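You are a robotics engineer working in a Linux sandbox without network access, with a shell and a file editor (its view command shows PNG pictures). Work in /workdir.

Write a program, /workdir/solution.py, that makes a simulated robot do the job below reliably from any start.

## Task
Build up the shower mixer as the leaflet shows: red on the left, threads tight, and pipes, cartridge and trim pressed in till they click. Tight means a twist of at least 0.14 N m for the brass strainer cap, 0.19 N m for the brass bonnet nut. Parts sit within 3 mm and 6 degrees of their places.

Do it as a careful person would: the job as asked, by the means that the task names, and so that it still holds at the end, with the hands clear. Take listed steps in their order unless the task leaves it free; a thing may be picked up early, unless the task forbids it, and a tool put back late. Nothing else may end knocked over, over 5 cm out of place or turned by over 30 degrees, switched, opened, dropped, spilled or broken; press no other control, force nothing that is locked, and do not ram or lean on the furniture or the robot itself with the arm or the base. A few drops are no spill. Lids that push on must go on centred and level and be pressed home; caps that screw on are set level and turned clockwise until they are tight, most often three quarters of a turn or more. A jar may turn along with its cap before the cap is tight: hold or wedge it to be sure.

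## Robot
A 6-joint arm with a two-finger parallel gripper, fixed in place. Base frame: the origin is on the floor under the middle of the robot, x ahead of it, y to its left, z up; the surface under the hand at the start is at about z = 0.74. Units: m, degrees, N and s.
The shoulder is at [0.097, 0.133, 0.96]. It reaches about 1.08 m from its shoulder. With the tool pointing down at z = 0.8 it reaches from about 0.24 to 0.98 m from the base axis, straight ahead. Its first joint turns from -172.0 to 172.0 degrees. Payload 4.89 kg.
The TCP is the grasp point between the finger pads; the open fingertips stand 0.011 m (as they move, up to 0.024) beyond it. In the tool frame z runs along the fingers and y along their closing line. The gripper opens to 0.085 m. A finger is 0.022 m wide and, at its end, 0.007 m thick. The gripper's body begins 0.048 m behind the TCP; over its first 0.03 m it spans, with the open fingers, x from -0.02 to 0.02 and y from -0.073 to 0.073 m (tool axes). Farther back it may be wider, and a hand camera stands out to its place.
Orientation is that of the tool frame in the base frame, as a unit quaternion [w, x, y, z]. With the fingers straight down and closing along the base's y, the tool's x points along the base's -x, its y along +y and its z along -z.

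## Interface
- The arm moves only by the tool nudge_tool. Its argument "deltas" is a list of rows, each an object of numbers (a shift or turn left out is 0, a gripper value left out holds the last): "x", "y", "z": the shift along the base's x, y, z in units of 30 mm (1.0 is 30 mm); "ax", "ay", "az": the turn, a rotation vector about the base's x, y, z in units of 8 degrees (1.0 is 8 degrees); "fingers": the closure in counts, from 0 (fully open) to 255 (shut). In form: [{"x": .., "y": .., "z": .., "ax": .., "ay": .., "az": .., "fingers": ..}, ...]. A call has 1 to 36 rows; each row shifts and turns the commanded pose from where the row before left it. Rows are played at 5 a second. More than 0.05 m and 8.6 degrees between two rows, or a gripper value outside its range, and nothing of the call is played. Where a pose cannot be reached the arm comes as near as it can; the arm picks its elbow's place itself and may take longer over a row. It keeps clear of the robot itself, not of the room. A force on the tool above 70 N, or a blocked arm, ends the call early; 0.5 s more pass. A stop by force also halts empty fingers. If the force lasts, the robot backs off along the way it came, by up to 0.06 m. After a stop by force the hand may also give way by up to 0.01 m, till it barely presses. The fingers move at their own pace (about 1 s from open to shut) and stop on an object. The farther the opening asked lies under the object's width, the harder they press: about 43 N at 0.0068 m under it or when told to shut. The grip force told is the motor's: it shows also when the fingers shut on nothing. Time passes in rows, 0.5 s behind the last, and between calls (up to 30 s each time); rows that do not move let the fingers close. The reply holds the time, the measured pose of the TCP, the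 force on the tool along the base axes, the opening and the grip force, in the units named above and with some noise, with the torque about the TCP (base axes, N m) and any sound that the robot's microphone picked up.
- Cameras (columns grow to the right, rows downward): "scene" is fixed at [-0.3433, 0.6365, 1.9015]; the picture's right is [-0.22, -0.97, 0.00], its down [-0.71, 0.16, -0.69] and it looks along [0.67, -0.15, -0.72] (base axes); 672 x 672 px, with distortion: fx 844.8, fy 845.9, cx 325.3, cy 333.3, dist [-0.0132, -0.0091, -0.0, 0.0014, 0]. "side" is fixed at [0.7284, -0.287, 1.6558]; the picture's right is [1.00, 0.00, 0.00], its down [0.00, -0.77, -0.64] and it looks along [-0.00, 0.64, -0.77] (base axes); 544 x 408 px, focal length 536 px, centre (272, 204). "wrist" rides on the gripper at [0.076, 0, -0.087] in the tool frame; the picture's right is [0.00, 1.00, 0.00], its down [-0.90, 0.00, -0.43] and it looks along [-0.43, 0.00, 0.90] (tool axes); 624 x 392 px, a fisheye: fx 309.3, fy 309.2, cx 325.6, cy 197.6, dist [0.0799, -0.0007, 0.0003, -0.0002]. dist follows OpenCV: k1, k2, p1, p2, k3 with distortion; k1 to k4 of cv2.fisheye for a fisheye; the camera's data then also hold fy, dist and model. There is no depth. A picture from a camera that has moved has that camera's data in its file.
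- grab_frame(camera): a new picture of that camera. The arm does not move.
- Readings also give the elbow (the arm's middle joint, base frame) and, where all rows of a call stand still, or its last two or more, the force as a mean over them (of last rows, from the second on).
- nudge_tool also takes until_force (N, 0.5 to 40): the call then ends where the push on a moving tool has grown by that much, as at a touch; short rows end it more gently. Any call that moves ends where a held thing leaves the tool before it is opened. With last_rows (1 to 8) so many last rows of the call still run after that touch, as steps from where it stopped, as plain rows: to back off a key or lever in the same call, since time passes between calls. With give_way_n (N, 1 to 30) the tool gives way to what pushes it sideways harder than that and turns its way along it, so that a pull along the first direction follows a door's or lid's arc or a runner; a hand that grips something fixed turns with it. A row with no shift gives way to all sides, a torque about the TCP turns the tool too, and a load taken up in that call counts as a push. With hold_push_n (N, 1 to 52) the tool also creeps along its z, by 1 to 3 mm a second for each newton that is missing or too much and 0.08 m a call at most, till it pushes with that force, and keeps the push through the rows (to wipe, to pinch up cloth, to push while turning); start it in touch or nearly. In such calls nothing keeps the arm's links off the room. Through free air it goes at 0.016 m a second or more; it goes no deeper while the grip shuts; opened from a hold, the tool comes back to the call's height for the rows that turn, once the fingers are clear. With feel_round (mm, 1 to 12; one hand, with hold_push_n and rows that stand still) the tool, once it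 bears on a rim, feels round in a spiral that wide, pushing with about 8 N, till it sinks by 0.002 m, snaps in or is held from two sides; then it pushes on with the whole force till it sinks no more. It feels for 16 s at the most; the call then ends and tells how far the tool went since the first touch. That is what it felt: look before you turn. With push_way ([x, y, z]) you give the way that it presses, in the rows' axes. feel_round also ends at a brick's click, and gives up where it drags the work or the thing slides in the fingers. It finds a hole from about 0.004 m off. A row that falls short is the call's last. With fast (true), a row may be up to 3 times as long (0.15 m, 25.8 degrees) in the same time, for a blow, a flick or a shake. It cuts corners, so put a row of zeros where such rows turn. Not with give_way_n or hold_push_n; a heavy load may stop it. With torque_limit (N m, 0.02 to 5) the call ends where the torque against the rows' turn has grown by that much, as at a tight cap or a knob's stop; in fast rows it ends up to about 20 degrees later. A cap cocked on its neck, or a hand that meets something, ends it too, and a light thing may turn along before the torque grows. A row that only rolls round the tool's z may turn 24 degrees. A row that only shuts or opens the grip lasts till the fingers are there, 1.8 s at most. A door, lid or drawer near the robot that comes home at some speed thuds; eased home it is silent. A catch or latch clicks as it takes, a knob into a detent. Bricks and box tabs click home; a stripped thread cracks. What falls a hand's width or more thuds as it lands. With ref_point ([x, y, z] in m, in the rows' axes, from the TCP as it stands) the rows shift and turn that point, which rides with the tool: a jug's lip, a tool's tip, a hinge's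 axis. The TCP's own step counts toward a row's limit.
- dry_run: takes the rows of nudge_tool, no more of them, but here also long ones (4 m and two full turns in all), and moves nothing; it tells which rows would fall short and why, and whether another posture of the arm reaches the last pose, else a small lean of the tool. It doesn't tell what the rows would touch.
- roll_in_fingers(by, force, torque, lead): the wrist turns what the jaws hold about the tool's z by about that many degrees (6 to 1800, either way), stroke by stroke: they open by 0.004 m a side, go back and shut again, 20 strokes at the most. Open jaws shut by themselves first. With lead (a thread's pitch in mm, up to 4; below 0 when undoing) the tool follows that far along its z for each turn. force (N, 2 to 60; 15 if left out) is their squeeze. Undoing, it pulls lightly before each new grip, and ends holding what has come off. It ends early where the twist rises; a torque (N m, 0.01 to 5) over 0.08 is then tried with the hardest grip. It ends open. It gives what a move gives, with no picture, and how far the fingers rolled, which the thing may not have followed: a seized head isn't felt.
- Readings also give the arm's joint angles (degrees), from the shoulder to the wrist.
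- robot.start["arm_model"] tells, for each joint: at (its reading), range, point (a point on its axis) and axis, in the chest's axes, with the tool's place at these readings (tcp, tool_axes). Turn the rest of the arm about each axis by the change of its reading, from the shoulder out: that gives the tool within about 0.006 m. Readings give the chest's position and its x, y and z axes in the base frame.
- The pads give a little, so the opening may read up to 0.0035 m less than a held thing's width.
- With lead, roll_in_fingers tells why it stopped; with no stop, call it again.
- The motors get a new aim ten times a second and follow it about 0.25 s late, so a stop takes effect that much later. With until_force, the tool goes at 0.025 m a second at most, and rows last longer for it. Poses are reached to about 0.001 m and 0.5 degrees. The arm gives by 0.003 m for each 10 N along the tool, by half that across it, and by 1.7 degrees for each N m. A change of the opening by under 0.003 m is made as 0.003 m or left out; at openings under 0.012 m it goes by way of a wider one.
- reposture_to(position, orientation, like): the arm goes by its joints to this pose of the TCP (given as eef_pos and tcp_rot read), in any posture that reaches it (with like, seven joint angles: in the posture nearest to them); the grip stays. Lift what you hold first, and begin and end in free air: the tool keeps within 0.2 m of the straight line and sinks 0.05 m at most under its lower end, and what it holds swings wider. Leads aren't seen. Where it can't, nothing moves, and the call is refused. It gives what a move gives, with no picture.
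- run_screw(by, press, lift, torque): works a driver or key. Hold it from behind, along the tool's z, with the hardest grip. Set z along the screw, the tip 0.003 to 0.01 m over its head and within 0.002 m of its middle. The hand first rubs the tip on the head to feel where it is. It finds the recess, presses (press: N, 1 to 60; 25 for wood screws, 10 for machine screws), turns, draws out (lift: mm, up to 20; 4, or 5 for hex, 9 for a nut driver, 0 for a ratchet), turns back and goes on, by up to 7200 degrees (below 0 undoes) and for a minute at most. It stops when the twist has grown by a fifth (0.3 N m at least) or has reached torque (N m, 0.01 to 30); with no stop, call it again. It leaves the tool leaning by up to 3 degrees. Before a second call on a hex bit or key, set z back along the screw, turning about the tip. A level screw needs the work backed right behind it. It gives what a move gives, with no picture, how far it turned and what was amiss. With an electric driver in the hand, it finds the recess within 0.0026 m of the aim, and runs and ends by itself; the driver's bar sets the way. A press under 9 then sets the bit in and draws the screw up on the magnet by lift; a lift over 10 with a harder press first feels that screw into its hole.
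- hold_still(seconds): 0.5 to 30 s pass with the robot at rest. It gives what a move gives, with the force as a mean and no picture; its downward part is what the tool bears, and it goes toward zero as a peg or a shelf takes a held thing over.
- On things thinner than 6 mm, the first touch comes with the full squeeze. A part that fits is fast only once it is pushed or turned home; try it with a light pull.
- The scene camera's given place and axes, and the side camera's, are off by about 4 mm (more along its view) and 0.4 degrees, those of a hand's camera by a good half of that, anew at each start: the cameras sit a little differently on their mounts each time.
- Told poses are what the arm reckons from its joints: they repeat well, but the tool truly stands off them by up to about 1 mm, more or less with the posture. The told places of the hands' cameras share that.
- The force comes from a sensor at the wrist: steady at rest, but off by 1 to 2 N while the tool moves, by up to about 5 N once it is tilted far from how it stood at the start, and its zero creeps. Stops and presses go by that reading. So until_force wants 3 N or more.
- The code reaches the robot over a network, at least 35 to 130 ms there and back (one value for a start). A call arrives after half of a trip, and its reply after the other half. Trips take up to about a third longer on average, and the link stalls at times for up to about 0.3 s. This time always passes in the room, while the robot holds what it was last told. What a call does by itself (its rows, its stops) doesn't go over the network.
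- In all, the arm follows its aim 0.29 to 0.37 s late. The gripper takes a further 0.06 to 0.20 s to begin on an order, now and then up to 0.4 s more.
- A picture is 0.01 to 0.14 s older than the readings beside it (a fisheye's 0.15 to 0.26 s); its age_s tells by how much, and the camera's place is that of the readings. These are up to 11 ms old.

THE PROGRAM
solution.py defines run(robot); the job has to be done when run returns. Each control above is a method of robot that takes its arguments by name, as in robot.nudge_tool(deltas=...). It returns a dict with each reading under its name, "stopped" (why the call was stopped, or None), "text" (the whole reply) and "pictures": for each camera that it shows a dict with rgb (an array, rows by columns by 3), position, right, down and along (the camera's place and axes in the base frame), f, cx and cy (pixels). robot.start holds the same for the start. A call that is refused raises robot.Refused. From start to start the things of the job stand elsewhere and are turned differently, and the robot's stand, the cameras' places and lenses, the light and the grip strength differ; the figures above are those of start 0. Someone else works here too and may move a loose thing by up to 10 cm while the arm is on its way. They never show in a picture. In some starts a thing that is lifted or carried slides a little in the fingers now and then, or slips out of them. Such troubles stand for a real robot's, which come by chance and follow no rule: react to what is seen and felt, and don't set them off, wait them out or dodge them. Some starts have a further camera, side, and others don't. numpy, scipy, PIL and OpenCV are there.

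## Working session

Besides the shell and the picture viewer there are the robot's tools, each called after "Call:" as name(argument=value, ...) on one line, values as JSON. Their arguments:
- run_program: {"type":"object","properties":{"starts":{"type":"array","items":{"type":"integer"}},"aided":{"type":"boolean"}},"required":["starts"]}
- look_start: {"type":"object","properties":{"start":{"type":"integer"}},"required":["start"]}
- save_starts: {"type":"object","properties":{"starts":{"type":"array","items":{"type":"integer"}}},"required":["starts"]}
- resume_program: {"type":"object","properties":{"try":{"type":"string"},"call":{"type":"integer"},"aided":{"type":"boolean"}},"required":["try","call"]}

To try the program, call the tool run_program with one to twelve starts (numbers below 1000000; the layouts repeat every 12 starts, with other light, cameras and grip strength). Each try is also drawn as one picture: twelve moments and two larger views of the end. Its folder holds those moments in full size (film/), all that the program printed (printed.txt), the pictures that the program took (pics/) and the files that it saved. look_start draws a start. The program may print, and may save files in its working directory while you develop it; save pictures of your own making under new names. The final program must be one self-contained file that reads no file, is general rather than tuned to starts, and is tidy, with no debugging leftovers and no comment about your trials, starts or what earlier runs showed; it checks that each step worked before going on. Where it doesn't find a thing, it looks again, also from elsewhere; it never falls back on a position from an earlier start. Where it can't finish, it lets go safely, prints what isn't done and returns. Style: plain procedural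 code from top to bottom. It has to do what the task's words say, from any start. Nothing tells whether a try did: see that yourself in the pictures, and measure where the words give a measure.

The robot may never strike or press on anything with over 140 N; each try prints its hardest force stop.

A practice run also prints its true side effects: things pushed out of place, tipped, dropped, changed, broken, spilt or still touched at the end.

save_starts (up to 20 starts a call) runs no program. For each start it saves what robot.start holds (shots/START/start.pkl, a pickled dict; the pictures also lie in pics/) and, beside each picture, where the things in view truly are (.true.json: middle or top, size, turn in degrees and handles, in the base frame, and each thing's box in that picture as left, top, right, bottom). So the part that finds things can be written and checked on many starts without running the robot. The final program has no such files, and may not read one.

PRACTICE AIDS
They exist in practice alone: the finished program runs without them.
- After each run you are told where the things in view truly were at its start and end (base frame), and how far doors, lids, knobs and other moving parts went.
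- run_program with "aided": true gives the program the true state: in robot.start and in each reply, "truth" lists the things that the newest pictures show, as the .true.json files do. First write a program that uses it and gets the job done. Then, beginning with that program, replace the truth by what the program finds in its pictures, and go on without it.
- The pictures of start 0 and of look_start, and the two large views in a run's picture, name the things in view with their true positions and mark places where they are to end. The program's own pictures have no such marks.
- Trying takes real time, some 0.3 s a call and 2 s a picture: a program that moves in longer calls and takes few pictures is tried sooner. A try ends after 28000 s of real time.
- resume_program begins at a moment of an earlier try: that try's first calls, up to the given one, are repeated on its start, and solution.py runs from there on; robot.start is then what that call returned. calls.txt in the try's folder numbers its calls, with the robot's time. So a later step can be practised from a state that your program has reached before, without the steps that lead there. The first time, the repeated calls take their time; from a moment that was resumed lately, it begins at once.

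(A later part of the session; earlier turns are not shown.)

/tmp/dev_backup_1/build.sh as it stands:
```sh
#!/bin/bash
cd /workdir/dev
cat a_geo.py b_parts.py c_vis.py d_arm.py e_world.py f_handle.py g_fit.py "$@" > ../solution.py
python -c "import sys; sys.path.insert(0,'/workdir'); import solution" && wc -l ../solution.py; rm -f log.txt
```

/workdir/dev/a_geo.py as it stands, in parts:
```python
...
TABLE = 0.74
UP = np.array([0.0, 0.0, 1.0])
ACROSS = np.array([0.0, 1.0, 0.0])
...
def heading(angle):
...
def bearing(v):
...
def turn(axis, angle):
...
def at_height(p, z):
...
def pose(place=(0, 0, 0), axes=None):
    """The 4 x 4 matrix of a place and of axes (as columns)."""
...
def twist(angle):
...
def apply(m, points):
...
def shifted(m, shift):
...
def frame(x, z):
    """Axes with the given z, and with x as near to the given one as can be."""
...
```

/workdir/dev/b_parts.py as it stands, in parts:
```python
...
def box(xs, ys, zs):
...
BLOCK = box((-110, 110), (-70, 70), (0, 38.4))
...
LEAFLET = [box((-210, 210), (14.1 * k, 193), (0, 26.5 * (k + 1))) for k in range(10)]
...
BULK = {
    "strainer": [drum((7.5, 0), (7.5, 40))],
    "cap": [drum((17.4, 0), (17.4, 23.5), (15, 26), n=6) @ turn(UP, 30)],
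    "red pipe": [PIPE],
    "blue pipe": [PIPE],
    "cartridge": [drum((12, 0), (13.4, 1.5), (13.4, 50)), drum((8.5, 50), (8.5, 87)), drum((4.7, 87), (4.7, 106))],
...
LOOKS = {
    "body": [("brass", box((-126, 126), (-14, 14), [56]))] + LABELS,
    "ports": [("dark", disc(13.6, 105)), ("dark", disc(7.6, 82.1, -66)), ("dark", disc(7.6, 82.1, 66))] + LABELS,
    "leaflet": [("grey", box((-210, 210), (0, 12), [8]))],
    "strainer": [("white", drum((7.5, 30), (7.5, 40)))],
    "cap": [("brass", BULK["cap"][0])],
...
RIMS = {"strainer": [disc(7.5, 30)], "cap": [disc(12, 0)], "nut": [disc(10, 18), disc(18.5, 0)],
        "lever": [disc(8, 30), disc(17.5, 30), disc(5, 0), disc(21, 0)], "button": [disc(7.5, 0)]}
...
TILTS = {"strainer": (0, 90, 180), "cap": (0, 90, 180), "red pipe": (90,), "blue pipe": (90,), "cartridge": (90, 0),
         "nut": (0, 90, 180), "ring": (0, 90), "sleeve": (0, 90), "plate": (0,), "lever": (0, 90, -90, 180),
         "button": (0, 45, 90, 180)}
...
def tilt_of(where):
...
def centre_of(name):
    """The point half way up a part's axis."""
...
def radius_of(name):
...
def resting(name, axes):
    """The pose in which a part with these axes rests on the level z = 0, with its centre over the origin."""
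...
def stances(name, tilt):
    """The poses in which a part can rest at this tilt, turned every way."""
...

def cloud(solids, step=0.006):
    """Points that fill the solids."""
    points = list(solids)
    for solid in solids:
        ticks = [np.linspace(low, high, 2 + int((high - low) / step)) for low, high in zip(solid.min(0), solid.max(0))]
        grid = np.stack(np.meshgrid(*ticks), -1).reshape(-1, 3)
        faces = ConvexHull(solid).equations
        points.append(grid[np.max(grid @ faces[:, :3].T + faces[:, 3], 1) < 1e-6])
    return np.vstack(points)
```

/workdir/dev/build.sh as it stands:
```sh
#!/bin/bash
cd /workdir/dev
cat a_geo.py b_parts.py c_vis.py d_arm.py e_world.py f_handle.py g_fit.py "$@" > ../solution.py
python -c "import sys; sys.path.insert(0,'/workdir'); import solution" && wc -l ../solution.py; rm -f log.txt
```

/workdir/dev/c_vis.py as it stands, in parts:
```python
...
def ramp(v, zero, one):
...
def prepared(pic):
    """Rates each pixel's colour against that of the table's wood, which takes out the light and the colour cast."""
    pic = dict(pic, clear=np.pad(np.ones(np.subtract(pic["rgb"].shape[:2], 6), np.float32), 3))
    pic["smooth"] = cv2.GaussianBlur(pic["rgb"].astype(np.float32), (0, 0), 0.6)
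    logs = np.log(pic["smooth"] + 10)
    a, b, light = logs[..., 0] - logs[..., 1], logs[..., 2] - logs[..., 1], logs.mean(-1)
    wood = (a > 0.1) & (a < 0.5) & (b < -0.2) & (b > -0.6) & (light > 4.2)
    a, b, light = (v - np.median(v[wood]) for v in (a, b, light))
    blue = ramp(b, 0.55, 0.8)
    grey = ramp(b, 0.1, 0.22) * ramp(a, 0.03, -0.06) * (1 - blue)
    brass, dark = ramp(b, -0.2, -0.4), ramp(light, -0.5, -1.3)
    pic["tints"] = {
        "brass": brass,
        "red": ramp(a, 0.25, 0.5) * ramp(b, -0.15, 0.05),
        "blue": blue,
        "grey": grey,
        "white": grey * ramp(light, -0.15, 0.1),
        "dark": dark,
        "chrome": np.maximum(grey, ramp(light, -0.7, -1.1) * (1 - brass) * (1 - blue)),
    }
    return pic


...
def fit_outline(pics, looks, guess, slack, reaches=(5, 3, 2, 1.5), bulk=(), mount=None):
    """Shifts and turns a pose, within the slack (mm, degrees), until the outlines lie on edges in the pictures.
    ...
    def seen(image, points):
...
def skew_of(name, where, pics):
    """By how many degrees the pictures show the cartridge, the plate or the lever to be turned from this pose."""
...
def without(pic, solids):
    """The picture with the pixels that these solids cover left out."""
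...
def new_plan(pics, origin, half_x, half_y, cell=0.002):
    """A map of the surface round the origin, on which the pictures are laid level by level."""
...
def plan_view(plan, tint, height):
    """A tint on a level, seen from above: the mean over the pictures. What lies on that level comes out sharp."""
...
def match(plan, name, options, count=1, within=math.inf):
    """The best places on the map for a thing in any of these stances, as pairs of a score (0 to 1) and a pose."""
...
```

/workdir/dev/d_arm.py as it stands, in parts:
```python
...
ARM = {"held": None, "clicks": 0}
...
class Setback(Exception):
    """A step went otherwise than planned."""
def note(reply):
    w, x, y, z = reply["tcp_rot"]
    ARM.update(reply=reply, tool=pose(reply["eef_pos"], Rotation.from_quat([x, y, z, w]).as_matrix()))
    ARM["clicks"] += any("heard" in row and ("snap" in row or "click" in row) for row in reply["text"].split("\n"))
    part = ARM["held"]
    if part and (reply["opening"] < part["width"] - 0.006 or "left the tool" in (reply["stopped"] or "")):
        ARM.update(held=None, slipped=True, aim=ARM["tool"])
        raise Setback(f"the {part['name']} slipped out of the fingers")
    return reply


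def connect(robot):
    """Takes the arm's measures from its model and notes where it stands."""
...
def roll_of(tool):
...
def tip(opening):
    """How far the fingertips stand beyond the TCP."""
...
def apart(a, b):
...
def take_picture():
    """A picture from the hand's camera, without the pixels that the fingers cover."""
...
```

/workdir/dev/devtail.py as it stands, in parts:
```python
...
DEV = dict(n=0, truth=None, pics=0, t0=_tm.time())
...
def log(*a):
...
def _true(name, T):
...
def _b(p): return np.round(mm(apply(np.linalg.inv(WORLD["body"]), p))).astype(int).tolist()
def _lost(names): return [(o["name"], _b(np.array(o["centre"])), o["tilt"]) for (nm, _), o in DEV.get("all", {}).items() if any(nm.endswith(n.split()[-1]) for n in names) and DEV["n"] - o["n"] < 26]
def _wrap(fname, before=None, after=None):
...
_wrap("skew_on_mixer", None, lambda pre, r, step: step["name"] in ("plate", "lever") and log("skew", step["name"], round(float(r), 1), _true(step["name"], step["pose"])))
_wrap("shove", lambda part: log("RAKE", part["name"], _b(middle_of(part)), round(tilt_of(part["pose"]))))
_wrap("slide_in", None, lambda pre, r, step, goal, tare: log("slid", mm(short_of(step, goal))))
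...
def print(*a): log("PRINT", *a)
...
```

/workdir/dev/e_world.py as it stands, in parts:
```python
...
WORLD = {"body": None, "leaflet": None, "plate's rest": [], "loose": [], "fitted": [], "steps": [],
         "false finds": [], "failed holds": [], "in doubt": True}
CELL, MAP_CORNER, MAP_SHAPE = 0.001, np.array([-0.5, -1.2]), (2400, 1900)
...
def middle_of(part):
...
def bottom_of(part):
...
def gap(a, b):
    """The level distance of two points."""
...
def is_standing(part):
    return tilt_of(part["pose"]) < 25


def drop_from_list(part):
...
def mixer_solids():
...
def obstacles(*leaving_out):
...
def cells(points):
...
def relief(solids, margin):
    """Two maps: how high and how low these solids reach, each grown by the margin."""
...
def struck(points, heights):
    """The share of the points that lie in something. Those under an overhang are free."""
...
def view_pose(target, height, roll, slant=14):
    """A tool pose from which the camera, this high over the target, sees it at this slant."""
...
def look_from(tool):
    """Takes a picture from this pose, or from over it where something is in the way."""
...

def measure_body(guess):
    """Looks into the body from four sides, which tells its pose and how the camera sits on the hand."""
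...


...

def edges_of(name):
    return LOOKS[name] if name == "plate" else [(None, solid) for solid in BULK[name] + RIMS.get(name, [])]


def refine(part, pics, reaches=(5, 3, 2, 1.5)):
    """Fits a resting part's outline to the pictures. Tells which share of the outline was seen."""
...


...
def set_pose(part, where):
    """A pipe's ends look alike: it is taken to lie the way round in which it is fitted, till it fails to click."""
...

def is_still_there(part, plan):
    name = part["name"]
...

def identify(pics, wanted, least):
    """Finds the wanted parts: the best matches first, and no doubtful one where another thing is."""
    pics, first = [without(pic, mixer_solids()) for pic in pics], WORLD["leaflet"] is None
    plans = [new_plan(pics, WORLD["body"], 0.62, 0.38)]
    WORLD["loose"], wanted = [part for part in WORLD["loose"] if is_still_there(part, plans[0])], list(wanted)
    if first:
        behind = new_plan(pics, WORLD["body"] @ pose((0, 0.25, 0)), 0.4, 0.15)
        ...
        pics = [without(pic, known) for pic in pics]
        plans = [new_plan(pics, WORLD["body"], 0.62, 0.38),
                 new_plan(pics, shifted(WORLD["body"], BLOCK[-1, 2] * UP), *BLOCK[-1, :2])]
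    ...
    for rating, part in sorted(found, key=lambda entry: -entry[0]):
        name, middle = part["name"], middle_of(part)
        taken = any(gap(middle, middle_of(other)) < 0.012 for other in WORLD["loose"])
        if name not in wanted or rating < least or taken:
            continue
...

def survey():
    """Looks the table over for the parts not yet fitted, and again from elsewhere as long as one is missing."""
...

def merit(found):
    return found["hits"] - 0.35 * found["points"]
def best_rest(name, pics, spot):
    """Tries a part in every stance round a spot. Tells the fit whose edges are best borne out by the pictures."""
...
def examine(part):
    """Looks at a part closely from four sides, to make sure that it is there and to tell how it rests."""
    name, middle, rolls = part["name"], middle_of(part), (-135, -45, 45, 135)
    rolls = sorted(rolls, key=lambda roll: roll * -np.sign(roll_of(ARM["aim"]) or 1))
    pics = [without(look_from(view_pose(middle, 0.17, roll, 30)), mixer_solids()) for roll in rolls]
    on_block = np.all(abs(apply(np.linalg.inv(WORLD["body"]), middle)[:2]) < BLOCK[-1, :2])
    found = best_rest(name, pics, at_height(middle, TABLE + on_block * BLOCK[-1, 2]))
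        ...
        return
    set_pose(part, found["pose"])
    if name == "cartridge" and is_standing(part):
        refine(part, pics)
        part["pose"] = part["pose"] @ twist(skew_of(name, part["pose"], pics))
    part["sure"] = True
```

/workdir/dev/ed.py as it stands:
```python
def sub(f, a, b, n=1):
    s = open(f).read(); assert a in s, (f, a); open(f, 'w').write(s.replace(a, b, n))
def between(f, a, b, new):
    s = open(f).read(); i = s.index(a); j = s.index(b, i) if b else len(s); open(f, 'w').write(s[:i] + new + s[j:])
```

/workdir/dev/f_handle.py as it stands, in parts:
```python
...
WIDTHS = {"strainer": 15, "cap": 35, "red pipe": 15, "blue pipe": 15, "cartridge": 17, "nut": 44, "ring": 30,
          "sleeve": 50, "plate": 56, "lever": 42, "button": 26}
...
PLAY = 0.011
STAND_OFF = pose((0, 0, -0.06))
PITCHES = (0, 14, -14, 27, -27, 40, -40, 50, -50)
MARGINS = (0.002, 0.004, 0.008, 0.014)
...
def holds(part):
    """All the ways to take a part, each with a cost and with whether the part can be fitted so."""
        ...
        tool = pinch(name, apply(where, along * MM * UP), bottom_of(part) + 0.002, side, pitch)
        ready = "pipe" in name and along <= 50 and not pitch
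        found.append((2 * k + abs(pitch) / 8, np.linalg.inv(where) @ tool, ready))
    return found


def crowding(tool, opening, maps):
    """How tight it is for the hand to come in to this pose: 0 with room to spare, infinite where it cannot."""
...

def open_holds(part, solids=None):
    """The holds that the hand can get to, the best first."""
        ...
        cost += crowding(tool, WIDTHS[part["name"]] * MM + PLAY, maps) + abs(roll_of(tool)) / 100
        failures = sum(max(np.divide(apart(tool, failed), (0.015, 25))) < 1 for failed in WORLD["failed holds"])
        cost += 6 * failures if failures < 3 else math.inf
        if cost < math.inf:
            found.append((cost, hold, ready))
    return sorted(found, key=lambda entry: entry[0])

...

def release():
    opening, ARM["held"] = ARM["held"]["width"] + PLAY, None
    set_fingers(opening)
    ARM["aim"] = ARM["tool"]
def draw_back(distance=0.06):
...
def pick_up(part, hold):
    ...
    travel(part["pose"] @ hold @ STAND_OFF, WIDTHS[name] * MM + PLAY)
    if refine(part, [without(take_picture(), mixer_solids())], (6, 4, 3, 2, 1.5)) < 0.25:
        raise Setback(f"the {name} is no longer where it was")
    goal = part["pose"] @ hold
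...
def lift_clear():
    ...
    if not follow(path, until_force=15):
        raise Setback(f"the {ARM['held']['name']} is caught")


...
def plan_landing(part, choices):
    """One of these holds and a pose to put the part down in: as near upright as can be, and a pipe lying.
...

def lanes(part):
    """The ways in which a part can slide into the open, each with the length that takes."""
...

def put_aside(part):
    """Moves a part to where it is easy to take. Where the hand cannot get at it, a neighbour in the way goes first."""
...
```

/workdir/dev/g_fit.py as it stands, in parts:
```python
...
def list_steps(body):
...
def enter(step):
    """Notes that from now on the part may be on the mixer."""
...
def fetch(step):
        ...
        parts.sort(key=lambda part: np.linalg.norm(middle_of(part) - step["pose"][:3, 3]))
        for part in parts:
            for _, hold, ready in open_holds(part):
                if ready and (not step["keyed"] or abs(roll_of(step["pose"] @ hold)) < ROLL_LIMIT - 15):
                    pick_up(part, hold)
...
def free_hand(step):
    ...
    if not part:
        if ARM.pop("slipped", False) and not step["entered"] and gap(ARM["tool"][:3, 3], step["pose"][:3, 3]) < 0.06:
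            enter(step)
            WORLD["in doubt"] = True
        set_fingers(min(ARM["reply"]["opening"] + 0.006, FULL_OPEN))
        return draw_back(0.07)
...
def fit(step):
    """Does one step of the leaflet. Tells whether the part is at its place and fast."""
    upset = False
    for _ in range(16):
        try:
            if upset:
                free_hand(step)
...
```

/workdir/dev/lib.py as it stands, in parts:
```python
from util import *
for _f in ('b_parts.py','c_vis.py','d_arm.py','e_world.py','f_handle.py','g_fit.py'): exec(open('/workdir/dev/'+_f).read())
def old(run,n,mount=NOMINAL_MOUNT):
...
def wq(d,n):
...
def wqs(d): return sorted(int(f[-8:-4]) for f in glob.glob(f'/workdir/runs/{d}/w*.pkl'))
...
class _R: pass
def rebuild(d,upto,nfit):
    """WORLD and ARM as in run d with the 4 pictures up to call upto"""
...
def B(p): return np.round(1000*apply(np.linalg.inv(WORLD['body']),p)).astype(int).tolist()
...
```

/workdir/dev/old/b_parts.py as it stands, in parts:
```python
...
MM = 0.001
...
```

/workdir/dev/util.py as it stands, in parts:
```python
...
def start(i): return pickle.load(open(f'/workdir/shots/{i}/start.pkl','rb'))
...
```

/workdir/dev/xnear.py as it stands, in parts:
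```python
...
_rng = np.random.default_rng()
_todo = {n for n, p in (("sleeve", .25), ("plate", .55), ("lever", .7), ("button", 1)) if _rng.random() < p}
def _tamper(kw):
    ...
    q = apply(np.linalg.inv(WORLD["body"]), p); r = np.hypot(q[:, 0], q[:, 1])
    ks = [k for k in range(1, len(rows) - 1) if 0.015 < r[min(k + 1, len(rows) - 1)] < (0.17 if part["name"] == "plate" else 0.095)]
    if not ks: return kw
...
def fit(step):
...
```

```bash
cd /workdir/dev; cat > e.py <<'E'
from ed import *
# --- parts
sub('b_parts.py','''def cloud(solids''','''def leaning_stances(name):
    """The poses in which a round part leans on something, at every slant."""
    return [resting(name, turn(heading(side), tilt))
            for tilt in range(6, 84, 6) for side in np.arange(0, 360, max(360 / tilt, 10))]


def wire_of(name):
    """Points along a part's rims and edges."""
    return np.vstack([solid[::max(len(solid) // 32, 1)] if len(solid) > 8 else np.vstack(np.linspace(solid[:4], solid[4:], 8))
                      for solid in BULK[name] + RIMS.get(name, [])])


def cloud(solids''')
# --- seeing
sub('c_vis.py','''    pic["tints"] = {
''','''    slopes = [cv2.Sobel(np.log(pic["smooth"] + 30), -1, *way) for way in ((1, 0), (0, 1))]
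    edge = ramp(np.sqrt(np.square(slopes).sum(0).mean(-1)), 0.08, 0.48)
    pic["tints"] = {
        "edge": cv2.GaussianBlur(edge, (0, 0), 1) - cv2.GaussianBlur(edge, (0, 0), 5),
''')
open('c_vis.py','a').write('''

def trace(plan, name, options, tops):
    """For each stance, the pose in which a part's edges best meet those seen. It has to rest on the tops of things."""
    levels, rim = np.arange(0, 0.18, 0.004)[:, None, None], round(radius_of(name) / plan["cell"]) + 1
    edges = np.array([plan_view(plan, "edge", level) for level in levels.flat]) * (levels > tops)
    edges = np.pad(edges.astype(np.float32), ((0, 2 * rim), (rim, rim), (rim, rim)))
    borne, found = levels < cv2.dilate(tops, np.ones((11, 11))) + 0.004, []
    for stance in options:
        offsets = (apply(stance, wire_of(name)) / (plan["cell"], plan["cell"], 0.004)).round().astype(int)
        score = borne * sum(edges[k:, rim + i:, rim + j:][tuple(map(slice, borne.shape))] for i, j, k in offsets)
        k, i, j = np.unravel_index(score.argmax(), score.shape)
        found.append((score.max(), shifted(stance, plan["places"][i, j] + levels.flat[k] * UP)))
    return [where for _, where in sorted(found, key=lambda entry: -entry[0])]
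''')
# --- world
sub('e_world.py','''    return tilt_of(part["pose"]) < 25
''','''    return tilt_of(part["pose"]) < 25 or part["name"] == "plate"
''')
sub('e_world.py','''def measure_body(guess):''','''def look_round(spot, height, slant):
    """Pictures of a spot from four sides."""
    rolls = sorted((-135, -45, 45, 135), key=lambda roll: roll * -np.sign(roll_of(ARM["aim"]) or 1))
    return [look_from(view_pose(spot, height, roll, slant)) for roll in rolls]


def measure_body(guess):''')
sub('e_world.py','''    name, middle, rolls = part["name"], middle_of(part), (-135, -45, 45, 135)
    rolls = sorted(rolls, key=lambda roll: roll * -np.sign(roll_of(ARM["aim"]) or 1))
    pics = [without(look_from(view_pose(middle, 0.17, roll, 30)), mixer_solids()) for roll in rolls]
''','''    name, middle = part["name"], middle_of(part)
    pics = [without(pic, mixer_solids()) for pic in look_round(middle, 0.17, 30)]
''')
sub('e_world.py','''def survey():''','''def find_perched(name, pics, spot):
    """Seeks a part by its edges, lying on top of something near the spot or leaning on it. Tells the best fit."""
    plan = new_plan(pics, pose(at_height(spot, TABLE)), 0.13, 0.13)
    tops = relief(obstacles(), 0.002)[0][tuple(cells(plan["places"]).T[::-1])].T - TABLE
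    options = leaning_stances(name) if name == "plate" else [s for tilt in TILTS[name] for s in stances(name, tilt)]
    edges, guesses = [(None, solid) for solid in BULK[name] + RIMS.get(name, [])], trace(plan, name, options, tops)
    guesses = guesses[:12] + [next(m for m in guesses + guesses[:1] if abs(tilt_of(m) - abs(tilt)) < 9 or m is guesses[-1]) for tilt in TILTS[name]]
    return max((fit_outline(pics, edges, guess, (4, 4, 4, 10, 10, 10), (9, 6, 4, 2), BULK[name]) for guess in guesses), key=merit)


def survey():''')
E
python e.py; cat > t46.py <<'E'
from lib import *
import sys,time
NF={'plate':10,'lever':11,'button':12,'cap':2,'ring':8,'strainer':0,'nut':7,'sleeve':9,'cartridge':6}
for a in sys.argv[1:]:
    n,name,x,y,*nf=a.split(':');d='030_start'+n
    P=rebuild(d,99999,int(nf[0]) if nf else NF[name]);t0=time.time()
    tr=[o for o in P[-1]['truth']+P[0]['truth']+P[1]['truth'] if o['name'].endswith(name)][:1]
    f=find_perched(name,P,apply(WORLD['body'],(int(x)*MM,int(y)*MM,0)))
    w=f['pose']
    if name=='plate': w=w@twist(skew_of(name,w,P))
    print(a,round(time.time()-t0),[(B(np.array(o['centre'])),o['tilt'],o['yaw']) for o in tr],'->',B(apply(w,centre_of(name)+(0.032*(name=='lever'),0,0))),round(tilt_of(w)),round(bearing(w[:3,0])),round(f['quality'],2),f['hits'],round(merit(f)))
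E
python t46.py 125:plate:0:-56 126:plate:-30:-100 130:plate:-19:-51 127:button:0:0 129:lever:35:29 128:button:23:-45 131:lever:0:0 133:lever:0:0 123:sleeve:0:0 123:cap:0:0:9 123:strainer:0:0:9 123:ring:0:0:9 123:nut:0:0:9 123:plate:0:0:9 123:cartridge:0:0:9
```

```text
125:plate:0:-56 7 [([0, -126, 47], 28, -71.0)] -> [0, -127, 46] 28 -71 0.58 370 148
126:plate:-30:-100 7 [([-40, -141, 42], 23, -27.0)] -> [-39, -142, 41] 25 -25 0.58 332 133
130:plate:-19:-51 7 [([-22, -74, 80], 63, -35.0)] -> [-21, -74, 80] 64 -35 0.47 331 83
127:button:0:0 4 [([-36, -41, 121], 180, 93.0)] -> [-36, -42, 121] 177 -175 0.69 206 102
129:lever:35:29 14 [([51, 13, 128], 0, -57.0)] -> [51, 13, 129] 1 -148 0.61 521 222
128:button:23:-45 4 [([1069, -936, -727], 90, 111.0)] -> [0, -76, 154] 174 -172 0.31 101 -14
131:lever:0:0 13 [([207, 1, 16], 90, 87.0)] -> [-94, -80, 40] 87 -136 0.19 98 -80
133:lever:0:0 14 [([114, -77, 16], 90, 10.0)] -> [93, -81, 47] 81 -133 0.27 144 -42
123:sleeve:0:0 1 [([-30, 212, 25], 90, 28.0)] -> [76, -46, 60] 98 -48 0.27 81 -25
123:cap:0:0:9 2 [([-66, 0, 85], 0, -63.0)] -> [-68, -57, 57] 89 126 0.38 73 6
123:strainer:0:0:9 2 [([66, 0, 72], 0, -86.0)] -> [-66, -44, 30] 1 -3 0.49 61 18
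123:ring:0:0:9 1 [([0, 1, 116], 0, -132.0)] -> [-65, 0, 99] 29 1 0.4 60 8
123:nut:0:0:9 3 [([0, 0, 101], 0, -6.0)] -> [35, -62, 51] 88 26 0.49 122 36
123:plate:0:0:9 6 [([-431, 204, 19], 6, -65.0)] -> [-63, 11, 105] 52 119 0.13 103 -167
123:cartridge:0:0:9 3 [([0, 2, 105], 0, -44.0)] -> [-61, -45, 41] 98 -41 0.19 67 -55
```

```bash
cd /workdir/dev; cat > e.py <<'E'
from ed import *
between('b_parts.py','def leaning_stances','def cloud(solids','''def wire_of(name):
    """Points along a part's rims and edges."""
    return np.vstack([np.vstack(np.linspace(solid[:4], solid[4:], 8)) if len(solid) == 8 else solid[::len(solid) // 40 + 1]
                      for solid in BULK[name] + RIMS.get(name, [])])


''')
between('e_world.py','def edges_of(name)','def refine','''def edges_of(name):
    return [(None, solid) for solid in BULK[name] + RIMS.get(name, [])]


''')
between('e_world.py','def find_perched','def merit','''def find_perched(name, pics, spot):
    """Seeks a part by its edges, on top of something near the spot or leaning on it. Tells whether it is there."""
    plan, fits = new_plan(pics, pose(at_height(spot, TABLE)), 0.14, 0.14), []
    tops = relief(obstacles(), 0.002)[0][tuple(cells(plan["places"]).T[::-1])].T - TABLE
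    for tilt in range(0, 80, 7) if name == "plate" else TILTS[name]:
        for guess in trace(plan, name, stances(name, tilt), tops)[:3]:
            fits.append(fit_outline(pics, edges_of(name), guess, (4, 4, 4, 10, 10, 10), (9, 6, 4, 2), BULK[name]))
    found, part = max(fits, key=merit), {"name": name, "perched": True}
    if merit(found) > 45:
        make_sure(part, found["pose"], pics)
        WORLD["loose"].append(part)
    return merit(found) > 45


def survey():
    """Looks the table over for the parts not yet fitted, and again from elsewhere as long as one is missing."""
    wanted, mixer = [step["name"] for step in WORLD["steps"][len(WORLD["fitted"]):]], WORLD["body"][:3, 3]
    fall = WORLD.get("last fall", mixer)
    for roll, least, spot in ((0, 0.5, fall), (60, 0.45, mixer), (-60, 0.4, (fall + mixer) / 2)):
        pics = [look_from(view_pose(apply(WORLD["body"], (x, y, 0)), 0.38, roll))
                for k, y in enumerate((-0.22, 0, 0.2)) for x in (-0.42, -0.14, 0.14, 0.42)[::(-1) ** k]]
        missing = identify(pics, wanted, least)
        pics = look_round(at_height(spot, TABLE + 0.08), 0.25, 25) if missing else []
        if all([find_perched(name, pics, spot) for name in missing]):
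            break
    WORLD["in doubt"] = False
    plates = [part["pose"][:3, 3] for part in WORLD["loose"] if part["name"] == "plate"]
    WORLD["plate's rest"] = WORLD["plate's rest"] or plates


''')
sub('e_world.py','''    set_pose(part, found["pose"])
    if name == "cartridge" and is_standing(part):
        refine(part, pics)
        part["pose"] = part["pose"] @ twist(skew_of(name, part["pose"], pics))
    part["sure"] = True
''','''    make_sure(part, found["pose"], pics)
''')
sub('e_world.py','''def is_still_there''','''def make_sure(part, where, pics):
    """Notes the pose that close pictures show, turned so that the marks of a cartridge or plate are in place."""
    set_pose(part, where)
    if part["name"] == "cartridge" and is_standing(part):
        refine(part, pics)
    if part["name"] in ("cartridge", "plate") and is_standing(part):
        part["pose"] = part["pose"] @ twist(skew_of(part["name"], part["pose"], pics))
    part["sure"] = True


def is_still_there''')
E
python e.py; grep -n "edges_of" [a-g]_*.py; sed -n '/^def best_rest/,/^def examine/p' e_world.py
```

```text
e_world.py:168:def edges_of(name):
e_world.py:178:        found = fit_outline(pics, edges_of(name), part["pose"], slack, reaches, BULK[name])
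e_world.py:182:            found = fit_outline(pics, edges_of(name), found["pose"], (2, 2, 0, 0, 0, 3), (4, 3, 2), BULK[name])
e_world.py:258:            fits.append(fit_outline(pics, edges_of(name), guess, (4, 4, 4, 10, 10, 10), (9, 6, 4, 2), BULK[name]))
e_world.py:293:            fits.append(fit_outline(pics, edges_of(name), guess, (4, 4, 0, 0, 0, 10), (9, 6, 4, 2), BULK[name]))
e_world.py:295:    leaning = [fit_outline(pics, edges_of(name), found["pose"], (4, 4, 4, 10, 10, 10), (9, 6, 4, 2), BULK[name])
def best_rest(name, pics, spot):
    """Tries a part in every stance round a spot. Tells the fit whose edges are best borne out by the pictures."""
    plan, fits = new_plan(pics, pose(spot), 0.1, 0.1), []
    for tilt in TILTS[name]:
        options, size = stances(name, tilt), 2 if name == "cap" and tilt != 90 else 4
        for k in range(0, len(options), size):
            guess = match(plan, name, options[k:k + size], within=0.03)[0][1]
            fits.append(fit_outline(pics, edges_of(name), guess, (4, 4, 0, 0, 0, 10), (9, 6, 4, 2), BULK[name]))
    fits.sort(key=merit)
    leaning = [fit_outline(pics, edges_of(name), found["pose"], (4, 4, 4, 10, 10, 10), (9, 6, 4, 2), BULK[name])
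               for found in fits[-4:]]
    return max(fits[-1], *leaning, key=lambda found: merit(found) + 0.15 * found["points"] * (found is fits[-1]))


def examine(part):
```

```bash
cd /workdir/dev; cat > t47.py <<'E'
from lib import *
import sys,time
for d,n,xy in (('030_start127',536,(-50,-160)),('030_start128',523,(-69,-168)),('030_start129',584,(-61,155))):
    P=rebuild(d,n,10);P=[without(p,mixer_solids()) for p in P]
    f=best_rest('plate',P,apply(WORLD['body'],(xy[0]*MM,xy[1]*MM,0)));part={'name':'plate'};make_sure(part,f['pose'],P)
    o=[o for p in P for o in p['truth'] if o['name'].endswith('trim plate')][0]
    print(d,round(f['quality'],2),B(middle_of(part)),round(tilt_of(part['pose']),1),round(bearing(part['pose'][:3,0]),1),B(np.array(o['centre'])),o['yaw'])
G=LOOKS['lever']
for d,n,nf in (('030_start128',603,11),('030_start128',627,11),('030_start128',659,11),('030_start128',683,11),('030_start127',633,11),('030_start128',34,0),('030_start127',34,0),('030_start125',34,0),('030_start126',34,0),('030_start129',34,0)):
    rebuild(d,n,nf);P=[without(wq(d,k),mixer_solids()+[apply(WORLD['leaflet'],s) for s in LEAFLET]) for k in [k for k in wqs(d) if k<=n][-12:]]
    plan=new_plan(P,WORLD['body'],.62,.38);o=[o for p in P for o in p['truth'] if o['name'].endswith('shower lever')][0]
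    print(d,n,B(np.array(o['centre'])))
    for tint in ('grey','chrome'):
        LOOKS['lever']=[(tint,s) for _,s in G]
        print('   ',tint,[(round(s,2),B(w[:3,3])[:2]) for s,w in match(plan,'lever',stances('lever',0),4)])
E
python t47.py
```

```text
030_start127 0.75 [-51, -160, 10] 0.0 -33.8 [-50, -160, 10] -34.0
030_start128 0.74 [-70, -167, 10] 0.0 -3.1 [-70, -167, 10] -3.0
030_start129 0.73 [-61, 156, 10] 0.0 4.6 [-62, 157, 10] 4.0
030_start128 603 [-70, -250, 15]
    grey [(np.float64(0.22), [-76, -228]), (np.float64(0.21), [592, -370]), (np.float64(0.17), [-64, -282]), (np.float64(0.16), [606, -374])]
    chrome [(np.float64(0.25), [-76, -230]), (np.float64(0.25), [-58, 42]), (np.float64(0.21), [592, -370]), (np.float64(0.2), [-8, 52])]
030_start128 627 [-70, -250, 15]
    grey [(np.float64(0.25), [-338, -370]), (np.float64(0.24), [-86, -224]), (np.float64(0.24), [-282, -370]), (np.float64(0.22), [-238, -380])]
    chrome [(np.float64(0.25), [-56, 32]), (np.float64(0.25), [-90, 4]), (np.float64(0.24), [-86, -220]), (np.float64(0.24), [-346, -368])]
030_start128 659 [-70, -250, 15]
    grey [(np.float64(0.22), [-78, -226]), (np.float64(0.21), [594, -370]), (np.float64(0.16), [580, -368]), (np.float64(0.15), [608, -370])]
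    chrome [(np.float64(0.24), [-76, -230]), (np.float64(0.23), [-58, 42]), (np.float64(0.21), [594, -370]), (np.float64(0.19), [-92, -214])]
030_start128 683 [-70, -250, 15]
    grey [(np.float64(0.27), [-84, -220]), (np.float64(0.25), [-338, -370]), (np.float64(0.23), [-284, -370]), (np.float64(0.23), [-240, -380])]
    chrome [(np.float64(0.27), [-56, 28]), (np.float64(0.25), [-342, -370]), (np.float64(0.24), [-86, -220]), (np.float64(0.24), [-88, 4])]
030_start127 633 [108, -258, 15]
    grey [(np.float64(0.27), [76, -262]), (np.float64(0.22), [590, -380]), (np.float64(0.2), [580, -368]), (np.float64(0.2), [564, -380])]
    chrome [(np.float64(0.33), [78, -262]), (np.float64(0.26), [90, -254]), (np.float64(0.23), [64, -258]), (np.float64(0.22), [590, -380])]
030_start128 34 [490, 52, 15]
    grey [(np.float64(0.61), [458, 48]), (np.float64(0.27), [-264, -166]), (np.float64(0.26), [518, 64]), (np.float64(0.26), [472, 52])]
    chrome [(np.float64(0.6), [456, 48]), (np.float64(0.29), [470, 46]), (np.float64(0.27), [-264, -166]), (np.float64(0.26), [518, 64])]
030_start127 34 [278, 144, 15]
    grey [(np.float64(0.64), [280, 110]), (np.float64(0.27), [-314, -146]), (np.float64(0.27), [-304, -166]), (np.float64(0.27), [280, 124])]
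    chrome [(np.float64(0.64), [280, 110]), (np.float64(0.27), [-314, -146]), (np.float64(0.27), [280, 124]), (np.float64(0.27), [-304, -166])]
030_start125 34 [366, 26, 15]
    grey [(np.float64(0.53), [368, 56]), (np.float64(0.3), [-190, -102]), (np.float64(0.24), [-172, -152]), (np.float64(0.24), [-192, -116])]
    chrome [(np.float64(0.51), [368, 54]), (np.float64(0.3), [-190, -102]), (np.float64(0.24), [-172, -152]), (np.float64(0.24), [-192, -116])]
030_start126 34 [315, 170, 15]
    grey [(np.float64(0.63), [286, 178]), (np.float64(0.27), [-348, -88]), (np.float64(0.26), [338, 140]), (np.float64(0.26), [300, 176])]
    chrome [(np.float64(0.63), [286, 178]), (np.float64(0.27), [-348, -88]), (np.float64(0.27), [338, 140]), (np.float64(0.26), [300, 176])]
030_start129 34 [148, 129, 15]
    grey [(np.float64(0.49), [174, 144]), (np.float64(0.32), [-268, -110]), (np.float64(0.3), [-246, -162]), (np.float64(0.25), [-256, -120])]
    chrome [(np.float64(0.49), [172, 144]), (np.float64(0.32), [-268, -110]), (np.float64(0.3), [-246, -162]), (np.float64(0.25), [-256, -120])]
```

```bash
cd /workdir/dev; cat > e.py <<'E'
from ed import *
sub('b_parts.py','''    return np.vstack([np.vstack(np.linspace(solid[:4], solid[4:], 8)) if len(solid) == 8 else solid[::len(solid) // 40 + 1]
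                      for solid in BULK[name] + RIMS.get(name, [])])
''','''    return np.vstack([np.vstack(np.linspace(*np.split(solid, 2), 8)) if len(solid) == 8 else solid[::len(solid) // 40 + 1]
                      for solid in BULK[name] + RIMS.get(name, [])])
''')
sub('e_world.py','''"false finds": [], "failed holds": [], "in doubt": True}''','''"last places": {}, "false finds": [], "failed holds": [], "in doubt": True}''')
sub('e_world.py','''    plans = [new_plan(pics, WORLD["body"], 0.62, 0.38)]
    WORLD["loose"], wanted = [part for part in WORLD["loose"] if is_still_there(part, plans[0])], list(wanted)
''','''    plans, wanted = [new_plan(pics, WORLD["body"], 0.62, 0.35)], list(wanted)
    for part in [part for part in WORLD["loose"] if not is_still_there(part, plans[0])]:
        WORLD["last places"][part["name"]] = middle_of(part)
        drop_from_list(part)
''')
sub('e_world.py','''        plans = [new_plan(pics, WORLD["body"], 0.62, 0.38),''','''        plans = [new_plan(pics, WORLD["body"], 0.62, 0.35),''')
between('e_world.py','def find_perched','def merit','''def find_perched(name, spot):
    """Seeks a part near a spot by its edges, also on top of something or leaning on it. Tells whether it is there."""
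    pics, fits = look_round(at_height(spot, TABLE + 0.08), 0.25, 25), []
    plan = new_plan(pics, pose(at_height(spot, TABLE)), 0.14, 0.14)
    tops = relief(obstacles(), 0.002)[0][tuple(cells(plan["places"]).T[::-1])].T - TABLE
    for tilt in range(0, 80, 7) if name == "plate" else TILTS[name]:
        for guess in trace(plan, name, stances(name, tilt), tops)[:3]:
            fits.append(fit_outline(pics, edges_of(name), guess, (4, 4, 4, 10, 10, 10), (9, 6, 4, 2), BULK[name]))
    found, part = max(fits, key=merit), {"name": name, "perched": True}
    if merit(found) > 45:
        make_sure(part, found["pose"], pics)
        WORLD["loose"].append(part)
    return merit(found) > 45


def survey():
    """Looks the table over for the parts not yet fitted, and again from elsewhere as long as one is missing."""
    wanted, mixer = [step["name"] for step in WORLD["steps"][len(WORLD["fitted"]):]], WORLD["body"][:3, 3]
    for roll, least, places in ((0, 0.5, WORLD["last places"]), (60, 0.45, {}), (-60, 0.4, WORLD["last places"])):
        pics = [look_from(view_pose(apply(WORLD["body"], (x, y, 0)), 0.38, roll))
                for k, y in enumerate((-0.22, 0, 0.2)) for x in (-0.42, -0.14, 0.14, 0.42)[::(-1) ** k]]
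        if all([find_perched(name, places.get(name, mixer)) for name in identify(pics, wanted, least)]):
            break
    WORLD["in doubt"] = False
    plates = [part["pose"][:3, 3] for part in WORLD["loose"] if part["name"] == "plate"]
    WORLD["plate's rest"] = WORLD["plate's rest"] or plates


''')
sub('d_arm.py','''ARM.update(held=None, slipped=True, aim=ARM["tool"])''','''ARM.update(held=None, slipped=part["name"], aim=ARM["tool"])''')
sub('g_fit.py','''        if ARM.pop("slipped", False) and not step["entered"] and gap(ARM["tool"][:3, 3], step["pose"][:3, 3]) < 0.06:
            enter(step)
            WORLD["in doubt"] = True
''','''        if "slipped" in ARM:
            WORLD["last places"][ARM.pop("slipped")] = ARM["tool"][:3, 3]
            if not step["entered"] and gap(ARM["tool"][:3, 3], step["pose"][:3, 3]) < 0.06:
                enter(step)
                WORLD["in doubt"] = True
''')
sub('g_fit.py','''        for part in parts:
            for _, hold, ready in open_holds(part):
''','''        for part in [part for part in parts if "perched" not in part]:
            for _, hold, ready in open_holds(part):
''')
sub('g_fit.py','''    upset = False
    for _ in range(16):
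        try:
''','''    upset, time_up = False, ARM["reply"]["time"] + 1500
    for _ in range(16):
        if ARM["reply"]["time"] > time_up:
            break
        try:
''')
sub('f_handle.py','''    if refine(part, [without(take_picture(), mixer_solids())], (6, 4, 3, 2, 1.5)) < 0.25:
''','''    if "perched" not in part and refine(part, [without(take_picture(), mixer_solids())], (6, 4, 3, 2, 1.5)) < 0.25:
''')
sub('f_handle.py','''        raise Setback(f"the {ARM['held']['name']} is caught")
''','''        release()
        raise Setback("the part is caught")
''')
sub('f_handle.py','''        ready = "pipe" in name and along <= 50 and not pitch
        found.append((2 * k + abs(pitch) / 8, np.linalg.inv(where) @ tool, ready))
    return found
''','''        hold, ready = np.linalg.inv(where) @ tool, "pipe" in name and along <= 50 and not pitch
        for lean in (0, 20, -20) if tilt_of(where) < 155 and name not in ("cap", "lever") else (0,):
            found.append((2 * k + abs(pitch) / 8 + abs(lean) / 4, twist(lean) @ hold, ready and not lean))
    return found
''')
between('f_handle.py','def lanes','def put_aside','''def lanes(part, maps):
    """The ways in which a part can slide to where the hand gets at it, each with the length that takes."""
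    name, middle, tight = part["name"], middle_of(part), relief(obstacles(part), MM)
    core = 0.7 * apply(part["pose"], cloud(BULK[name][:1 if name == "lever" else None])) + 0.3 * middle
    tools = [part["pose"] @ hold for cost, hold, _ in sorted(holds(part), key=lambda entry: entry[0]) if cost % 1][::3][:16]
    for side in bearing(part["pose"][:3, 2] + 0.01 * WORLD["body"][:3, 0]) + np.arange(0, 360, 15):
        for length in np.arange(0.015, 0.25, 0.015):
            shift = length * heading(side)
            if struck(core + shift, tight):
                break
            if length > 0.02 and any(crowding(shifted(tool, shift), WIDTHS[name] * MM + PLAY, maps) < 4 for tool in tools):
                yield side, length
                break


def shove(part):
    """Pushes a part that the fingers cannot get round into the open with their shut tips. Tells whether it could."""
    middle, points = middle_of(part), apply(part["pose"], cloud(BULK[part["name"]]))
    before, after = ([relief(solids, margin) for margin in MARGINS] for solids in (obstacles(), obstacles(part)))
    options = itertools.product(lanes(part, after), (0, -7, 7, -12, 12), range(0, 360, 90), PITCHES)
    found = [(math.inf, None, None)]
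    for (side, length), aside, facing, pitch in options:
        way, axes = heading(side), frame(heading(side + facing), -UP) @ turn(ACROSS, pitch)
        along, beside = (points - middle) @ way, (points - middle) @ heading(side + 90) - aside * MM
        behind = middle + way * (np.min(along[abs(beside) < 0.012]) - 0.016) + aside * MM * heading(side + 90)
        tool = pose(at_height(behind, bottom_of(part) + 0.003 + 0.011 * abs(axes[2, 0])) - tip(0) * axes[:, 2], axes)
        cost = 50 * length + abs(aside) / 4 + abs(pitch) / 4 + abs(roll_of(tool)) / 100 + crowding(tool, 0, before)
        for share in np.arange(length + 0.008, 0, -0.015):
            cost += 0 if cost == math.inf else crowding(shifted(tool, share * way), 0, after) * 0.015 / length
        found.append((cost + failures_of(tool), tool, (length + 0.008) * way))
    cost, tool, stroke = min(found, key=lambda entry: entry[0])
    if cost == math.inf:
        return False
    WORLD["in doubt"], part["sure"] = True, False
    WORLD["failed holds"].append(tool)
    travel(tool @ STAND_OFF, 0)
    settle(tool @ STAND_OFF, 0.001, 2)
    if move(tool, 0.005, until_force=6):
        advance(stroke, 0.003, until_force=12)
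    draw_back()
    return True


''')
sub('f_handle.py','''        failures = sum(max(np.divide(apart(tool, failed), (0.015, 25))) < 1 for failed in WORLD["failed holds"])
        cost += 6 * failures if failures < 3 else math.inf
        if cost < math.inf:
            found.append((cost, hold, ready))
''','''        if cost + failures_of(tool) < math.inf:
            found.append((cost + failures_of(tool), hold, ready))
''')
sub('f_handle.py','''def open_holds(''','''def failures_of(tool):
    """The cost of trying again what has been tried from about this pose."""
    count = sum(max(np.divide(apart(tool, failed), (0.015, 25))) < 1 for failed in WORLD["failed holds"])
    return 6 * count if count < 3 else math.inf


def open_holds(''')
E
python e.py
cat > t48.py <<'E'
from lib import *
import sys,time
rng=np.random.default_rng(int(sys.argv[1]));names=sys.argv[3:]
NF={'plate':10,'lever':11,'button':12,'cap':3,'ring':8,'strainer':1,'nut':7,'sleeve':9,'cartridge':6}
def travel(*a,**k): pass
settle=draw_back=travel
def move(tool,*a,**k): DEVS['tool']=tool;return True
def advance(stroke,*a,**k): DEVS['stroke']=stroke
DEVS={}
for name in names:
    res=[];t0=time.time()
    for it in range(int(sys.argv[2])):
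        r=_R();L=int(rng.integers(12));r.start=start(L);ARM['held']=None;connect(r)
        WORLD.update(pickle.load(open(f'/tmp/world{12+L}.pkl','rb')));WORLD['steps']=list_steps(WORLD['body']);WORLD['fitted']=WORLD['steps'][:NF[name]];WORLD['loose']=[];WORLD['failed holds']=[]
        H=relief(obstacles(),0)
        while True:
            st=stances(name,int(rng.choice(TILTS[name])));st=st[rng.integers(len(st))]
            x,y=rng.uniform(-.22,.22),rng.uniform(-.125,.125) if rng.random()<.85 else rng.uniform(.19,.25)
            z=BLOCK[-1,2]+.0012 if abs(x)<.11 and abs(y)<.07 else 0
            part={'name':name,'pose':WORLD['body']@pose((x,y,z))@st,'sure':True}
            if not struck(apply(part['pose'],cloud(BULK[name])),H): break
        WORLD['loose']=[part];p0=B(middle_of(part));k=0
        while not open_holds(part) and k<4:
            if not shove(part): k=9;break
            part['pose']=shifted(part['pose'],DEVS['stroke']*(1-.008/np.linalg.norm(DEVS['stroke'])));k+=1
        res.append(k)
        if k>3: print('   stuck',name,'L',L,p0,round(tilt_of(part['pose'])),'axis',round(bearing(part['pose'][:3,2]@WORLD['body'][:3,:3])),'x',round(bearing(part['pose'][:3,0]@WORLD['body'][:3,:3])),flush=True)
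    print(name,'direct',res.count(0),'shoved',sum(0<k<4 for k in res),'stuck',sum(k>3 for k in res),round(time.time()-t0),'s',flush=True)
E
(timeout 570 python t48.py 1 30 lever button sleeve nut > /tmp/o1 2>&1 &  timeout 570 python t48.py 2 30 strainer cap cartridge ring > /tmp/o2 2>&1; wait); cat /tmp/o1 /tmp/o2
```

```text
Traceback (most recent call last):
  File "/workdir/dev/t48.py", line 13, in <module>
    r=_R();L=int(rng.integers(12));r.start=start(L);ARM['held']=None;connect(r)
      ^^
NameError: name '_R' is not defined
Traceback (most recent call last):
  File "/workdir/dev/t48.py", line 13, in <module>
    r=_R();L=int(rng.integers(12));r.start=start(L);ARM['held']=None;connect(r)
      ^^
NameError: name '_R' is not defined
```

```bash
cd /workdir/dev; sed -i 's/^from lib import \*/exec(open("\/workdir\/dev\/lib.py").read())/' t48.py; export OMP_NUM_THREADS=1 OPENBLAS_NUM_THREADS=1; (timeout 570 python t48.py 1 30 lever button sleeve nut > /tmp/o1 2>&1 &  timeout 570 python t48.py 2 30 strainer cap cartridge ring > /tmp/o2 2>&1; wait); cat /tmp/o1 /tmp/o2
```

```text
   stuck lever L 5 [144, 12, 15] 180 axis -138 x -48
   stuck lever L 4 [-84, 110, 21] 90 axis -84 x -174
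lever direct 26 shoved 2 stuck 2 12 s
   stuck button L 7 [-33, 117, 8] 180 axis 0 x -180
   stuck button L 6 [-133, -29, 8] 0 axis 0 x 0
   stuck button L 11 [-125, 10, 8] 0 axis 0 x 0
   stuck button L 4 [132, 16, 8] 0 axis 0 x 0
   stuck button L 9 [-133, -27, 8] 180 axis 0 x -180
button direct 23 shoved 2 stuck 5 19 s
sleeve direct 30 shoved 0 stuck 0 12 s
nut direct 29 shoved 1 stuck 0 8 s
strainer direct 27 shoved 3 stuck 0 27 s
cap direct 29 shoved 1 stuck 0 14 s
cartridge direct 30 shoved 0 stuck 0 12 s
   stuck ring L 7 [191, 222, 15] 90 axis 168 x 168
   stuck ring L 8 [137, 42, 15] 90 axis 66 x 66
ring direct 24 shoved 4 stuck 2 19 s
```

```bash
cd /workdir/dev; cat > e.py <<'E'
from ed import *
between('f_handle.py','def lanes','def shove','''def lanes(part, maps):
    """The ways in which a part can slide to where the hand gets at it, each with the length that takes."""
    name, tight, opening = part["name"], relief(obstacles(part), MM), WIDTHS[part["name"]] * MM + PLAY
    core = 0.7 * apply(part["pose"], cloud(BULK[name][:1 if name == "lever" else None])) + 0.3 * middle_of(part)
    tools = [part["pose"] @ hold for _, hold, _ in holds(part)]
    tools = tools[::len(tools) // 30 + 1]
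    for side in bearing(part["pose"][:3, 2] + 0.01 * WORLD["body"][:3, 0]) + np.arange(0, 360, 15):
        for length in np.arange(0.015, 0.25, 0.015):
            shift = length * heading(side)
            if struck(core + shift, tight):
                break
            if length > 0.02 and any(crowding(shifted(tool, shift), opening, maps) < 4 for tool in tools):
                yield side, length
                break


''')
between('b_parts.py','def wire_of','def cloud','''def wire_of(name):
    """Points along a part's rims, and along the upright edges of its boxes."""
    solids = BULK[name] + RIMS.get(name, [])
    rims = [solid[::len(solid) // 40 + 1] for solid in solids if len(solid) > 8]
    return np.vstack(rims + [row for solid in solids if len(solid) == 8 for row in np.linspace(solid[:4], solid[4:], 8)])


''')
sub('b_parts.py','''"""Points along a part's rims, and along the upright edges of its boxes."""
    solids = BULK[name] + RIMS.get(name, [])
    rims = [solid[::len(solid) // 40 + 1] for solid in solids if len(solid) > 8]
    return np.vstack(rims + [row for solid in solids if len(solid) == 8 for row in np.linspace(solid[:4], solid[4:], 8)])
''','''"""Points along a part's rims, and along the edges of the lever's arm."""
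    rims = [solid[::len(solid) // 40 + 1] for solid in BULK[name] + RIMS.get(name, [])]
    return np.vstack(rims + [box(range(29, 80, 8), (-5.5, 5.5), (17, 24))] * (name == "lever"))
''')
sub('devtail.py','''_wrap("shove",''','''_wrap("find_perched", lambda name, spot: DEV["n"], lambda pre, r, name, spot: log("EXAM PERCHED", name, _b(spot), r, r and (_b(middle_of(WORLD["loose"][-1])), round(tilt_of(WORLD["loose"][-1]["pose"])), _true(name, WORLD["loose"][-1]["pose"])), _lost([name])))
_wrap("shove",''')
E
python e.py; awk 'length>120{print FILENAME": "FNR}' [a-g]_*.py; export OMP_NUM_THREADS=1 OPENBLAS_NUM_THREADS=1
cat > t46.py <<'E'
exec(open("/workdir/dev/lib.py").read())
import sys,time
NF={'plate':10,'lever':11,'button':12,'cap':2,'ring':8,'strainer':0,'nut':7,'sleeve':9,'cartridge':6}
def look_round(*a): return P
_m=merit
for a in sys.argv[1:]:
    n,name,x,y,*nf=a.split(':');d='030_start'+n
    P=rebuild(d,99999,int(nf[0]) if nf else NF[name]);t0=time.time();M=[]
    def merit(f): M.append(_m(f));return M[-1]
    tr=[o for o in P[-1]['truth']+P[0]['truth']+P[1]['truth'] if o['name'].endswith(name)][:1]
    ok=find_perched(name,apply(WORLD['body'],(int(x)*MM,int(y)*MM,0)))
    print(a,round(time.time()-t0),'s',[(B(np.array(o['centre'])),o['tilt'],o['yaw']) for o in tr],ok,round(max(M)),end=' ')
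    if ok:
        part=WORLD['loose'][0];w=part['pose'];oh=open_holds(part)
        print(B(apply(w,centre_of(name)+(0.032*(name=='lever'),0,0))),round(tilt_of(w)),round(bearing(w[:3,0])),len(oh),end=' ')
        if oh:
            h,where=plan_landing(part,[h for _,h,_ in oh]);print('cost',round(oh[0][0],1),'tool z',((w@h)[:3,2]@WORLD['body'][:3,:3]).round(2),'to',B(where[:3,3]),round(tilt_of(where)),end='')
    print(flush=True)
E
(python t46.py 125:plate:0:-56 126:plate:-30:-100 130:plate:-19:-51 127:button:0:0 129:lever:35:29 128:button:23:-45 123:nut:0:0:9 > /tmp/o1 2>&1 & timeout 500 python t48.py 3 40 lever button > /tmp/o2 2>&1; wait); cat /tmp/o1 /tmp/o2
```

```text
125:plate:0:-56 14 s [([0, -126, 47], 28, -71.0)] True 160 [0, -127, 47] 28 -71 218 cost 0.7 tool z [-0.04  0.46 -0.88] to [-80, -220, 0] 0
126:plate:-30:-100 13 s [([-40, -141, 42], 23, -27.0)] True 142 [-39, -142, 41] 25 -25 241 cost 0.5 tool z [ 0.26  0.34 -0.9 ] to [-80, -220, 0] 0
130:plate:-19:-51 14 s [([-22, -74, 80], 63, -35.0)] True 84 [-21, -74, 80] 64 -35 46 cost 6.7 tool z [-0.36  0.68 -0.64] to [-80, -220, 0] 0
127:button:0:0 3 s [([-36, -41, 121], 180, 93.0)] True 102 [-36, -42, 121] 177 -175 6 cost 12.6 tool z [ 0.  0. -1.] to [-40, -160, 16] 180
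129:lever:35:29 11 s [([51, 13, 128], 0, -57.0)] True 222 [51, 13, 129] 1 -148 97 cost 2.0 tool z [-0.01 -0.   -1.  ] to [80, -220, 0] 0
128:button:23:-45 3 s [([1069, -936, -727], 90, 111.0)] False -6 
123:nut:0:0:9 2 s [([0, 0, 101], 0, -6.0)] False 23 
   stuck lever L 4 [-37, 96, 15] 180 axis -48 x 42
lever direct 33 shoved 6 stuck 1 41 s
   stuck button L 7 [-56, 84, 11] 45 axis 90 x 90
   stuck button L 2 [-129, -26, 8] 0 axis 0 x 0
   stuck button L 11 [138, 36, 11] 45 axis -120 x -120
   stuck button L 5 [133, 17, 8] 0 axis 0 x 0
   stuck button L 3 [127, -44, 11] 45 axis -168 x -168
   stuck button L 7 [-134, 37, 13] 90 axis -132 x -132
button direct 27 shoved 7 stuck 6 35 s
```

```bash
cd /workdir/dev; sed -i 's/(("sleeve", .25), ("plate", .55), ("lever", .7), ("button", 1))/(("sleeve", .2), ("nut", .15), ("ring", .15), ("cartridge", .15), ("plate", .8), ("lever", .8), ("button", .9))/; s/(0.17 if part/(0.135 if part/' xnear.py; ./build.sh devtail.py xnear.py
```

```text
1750 ../solution.py
```

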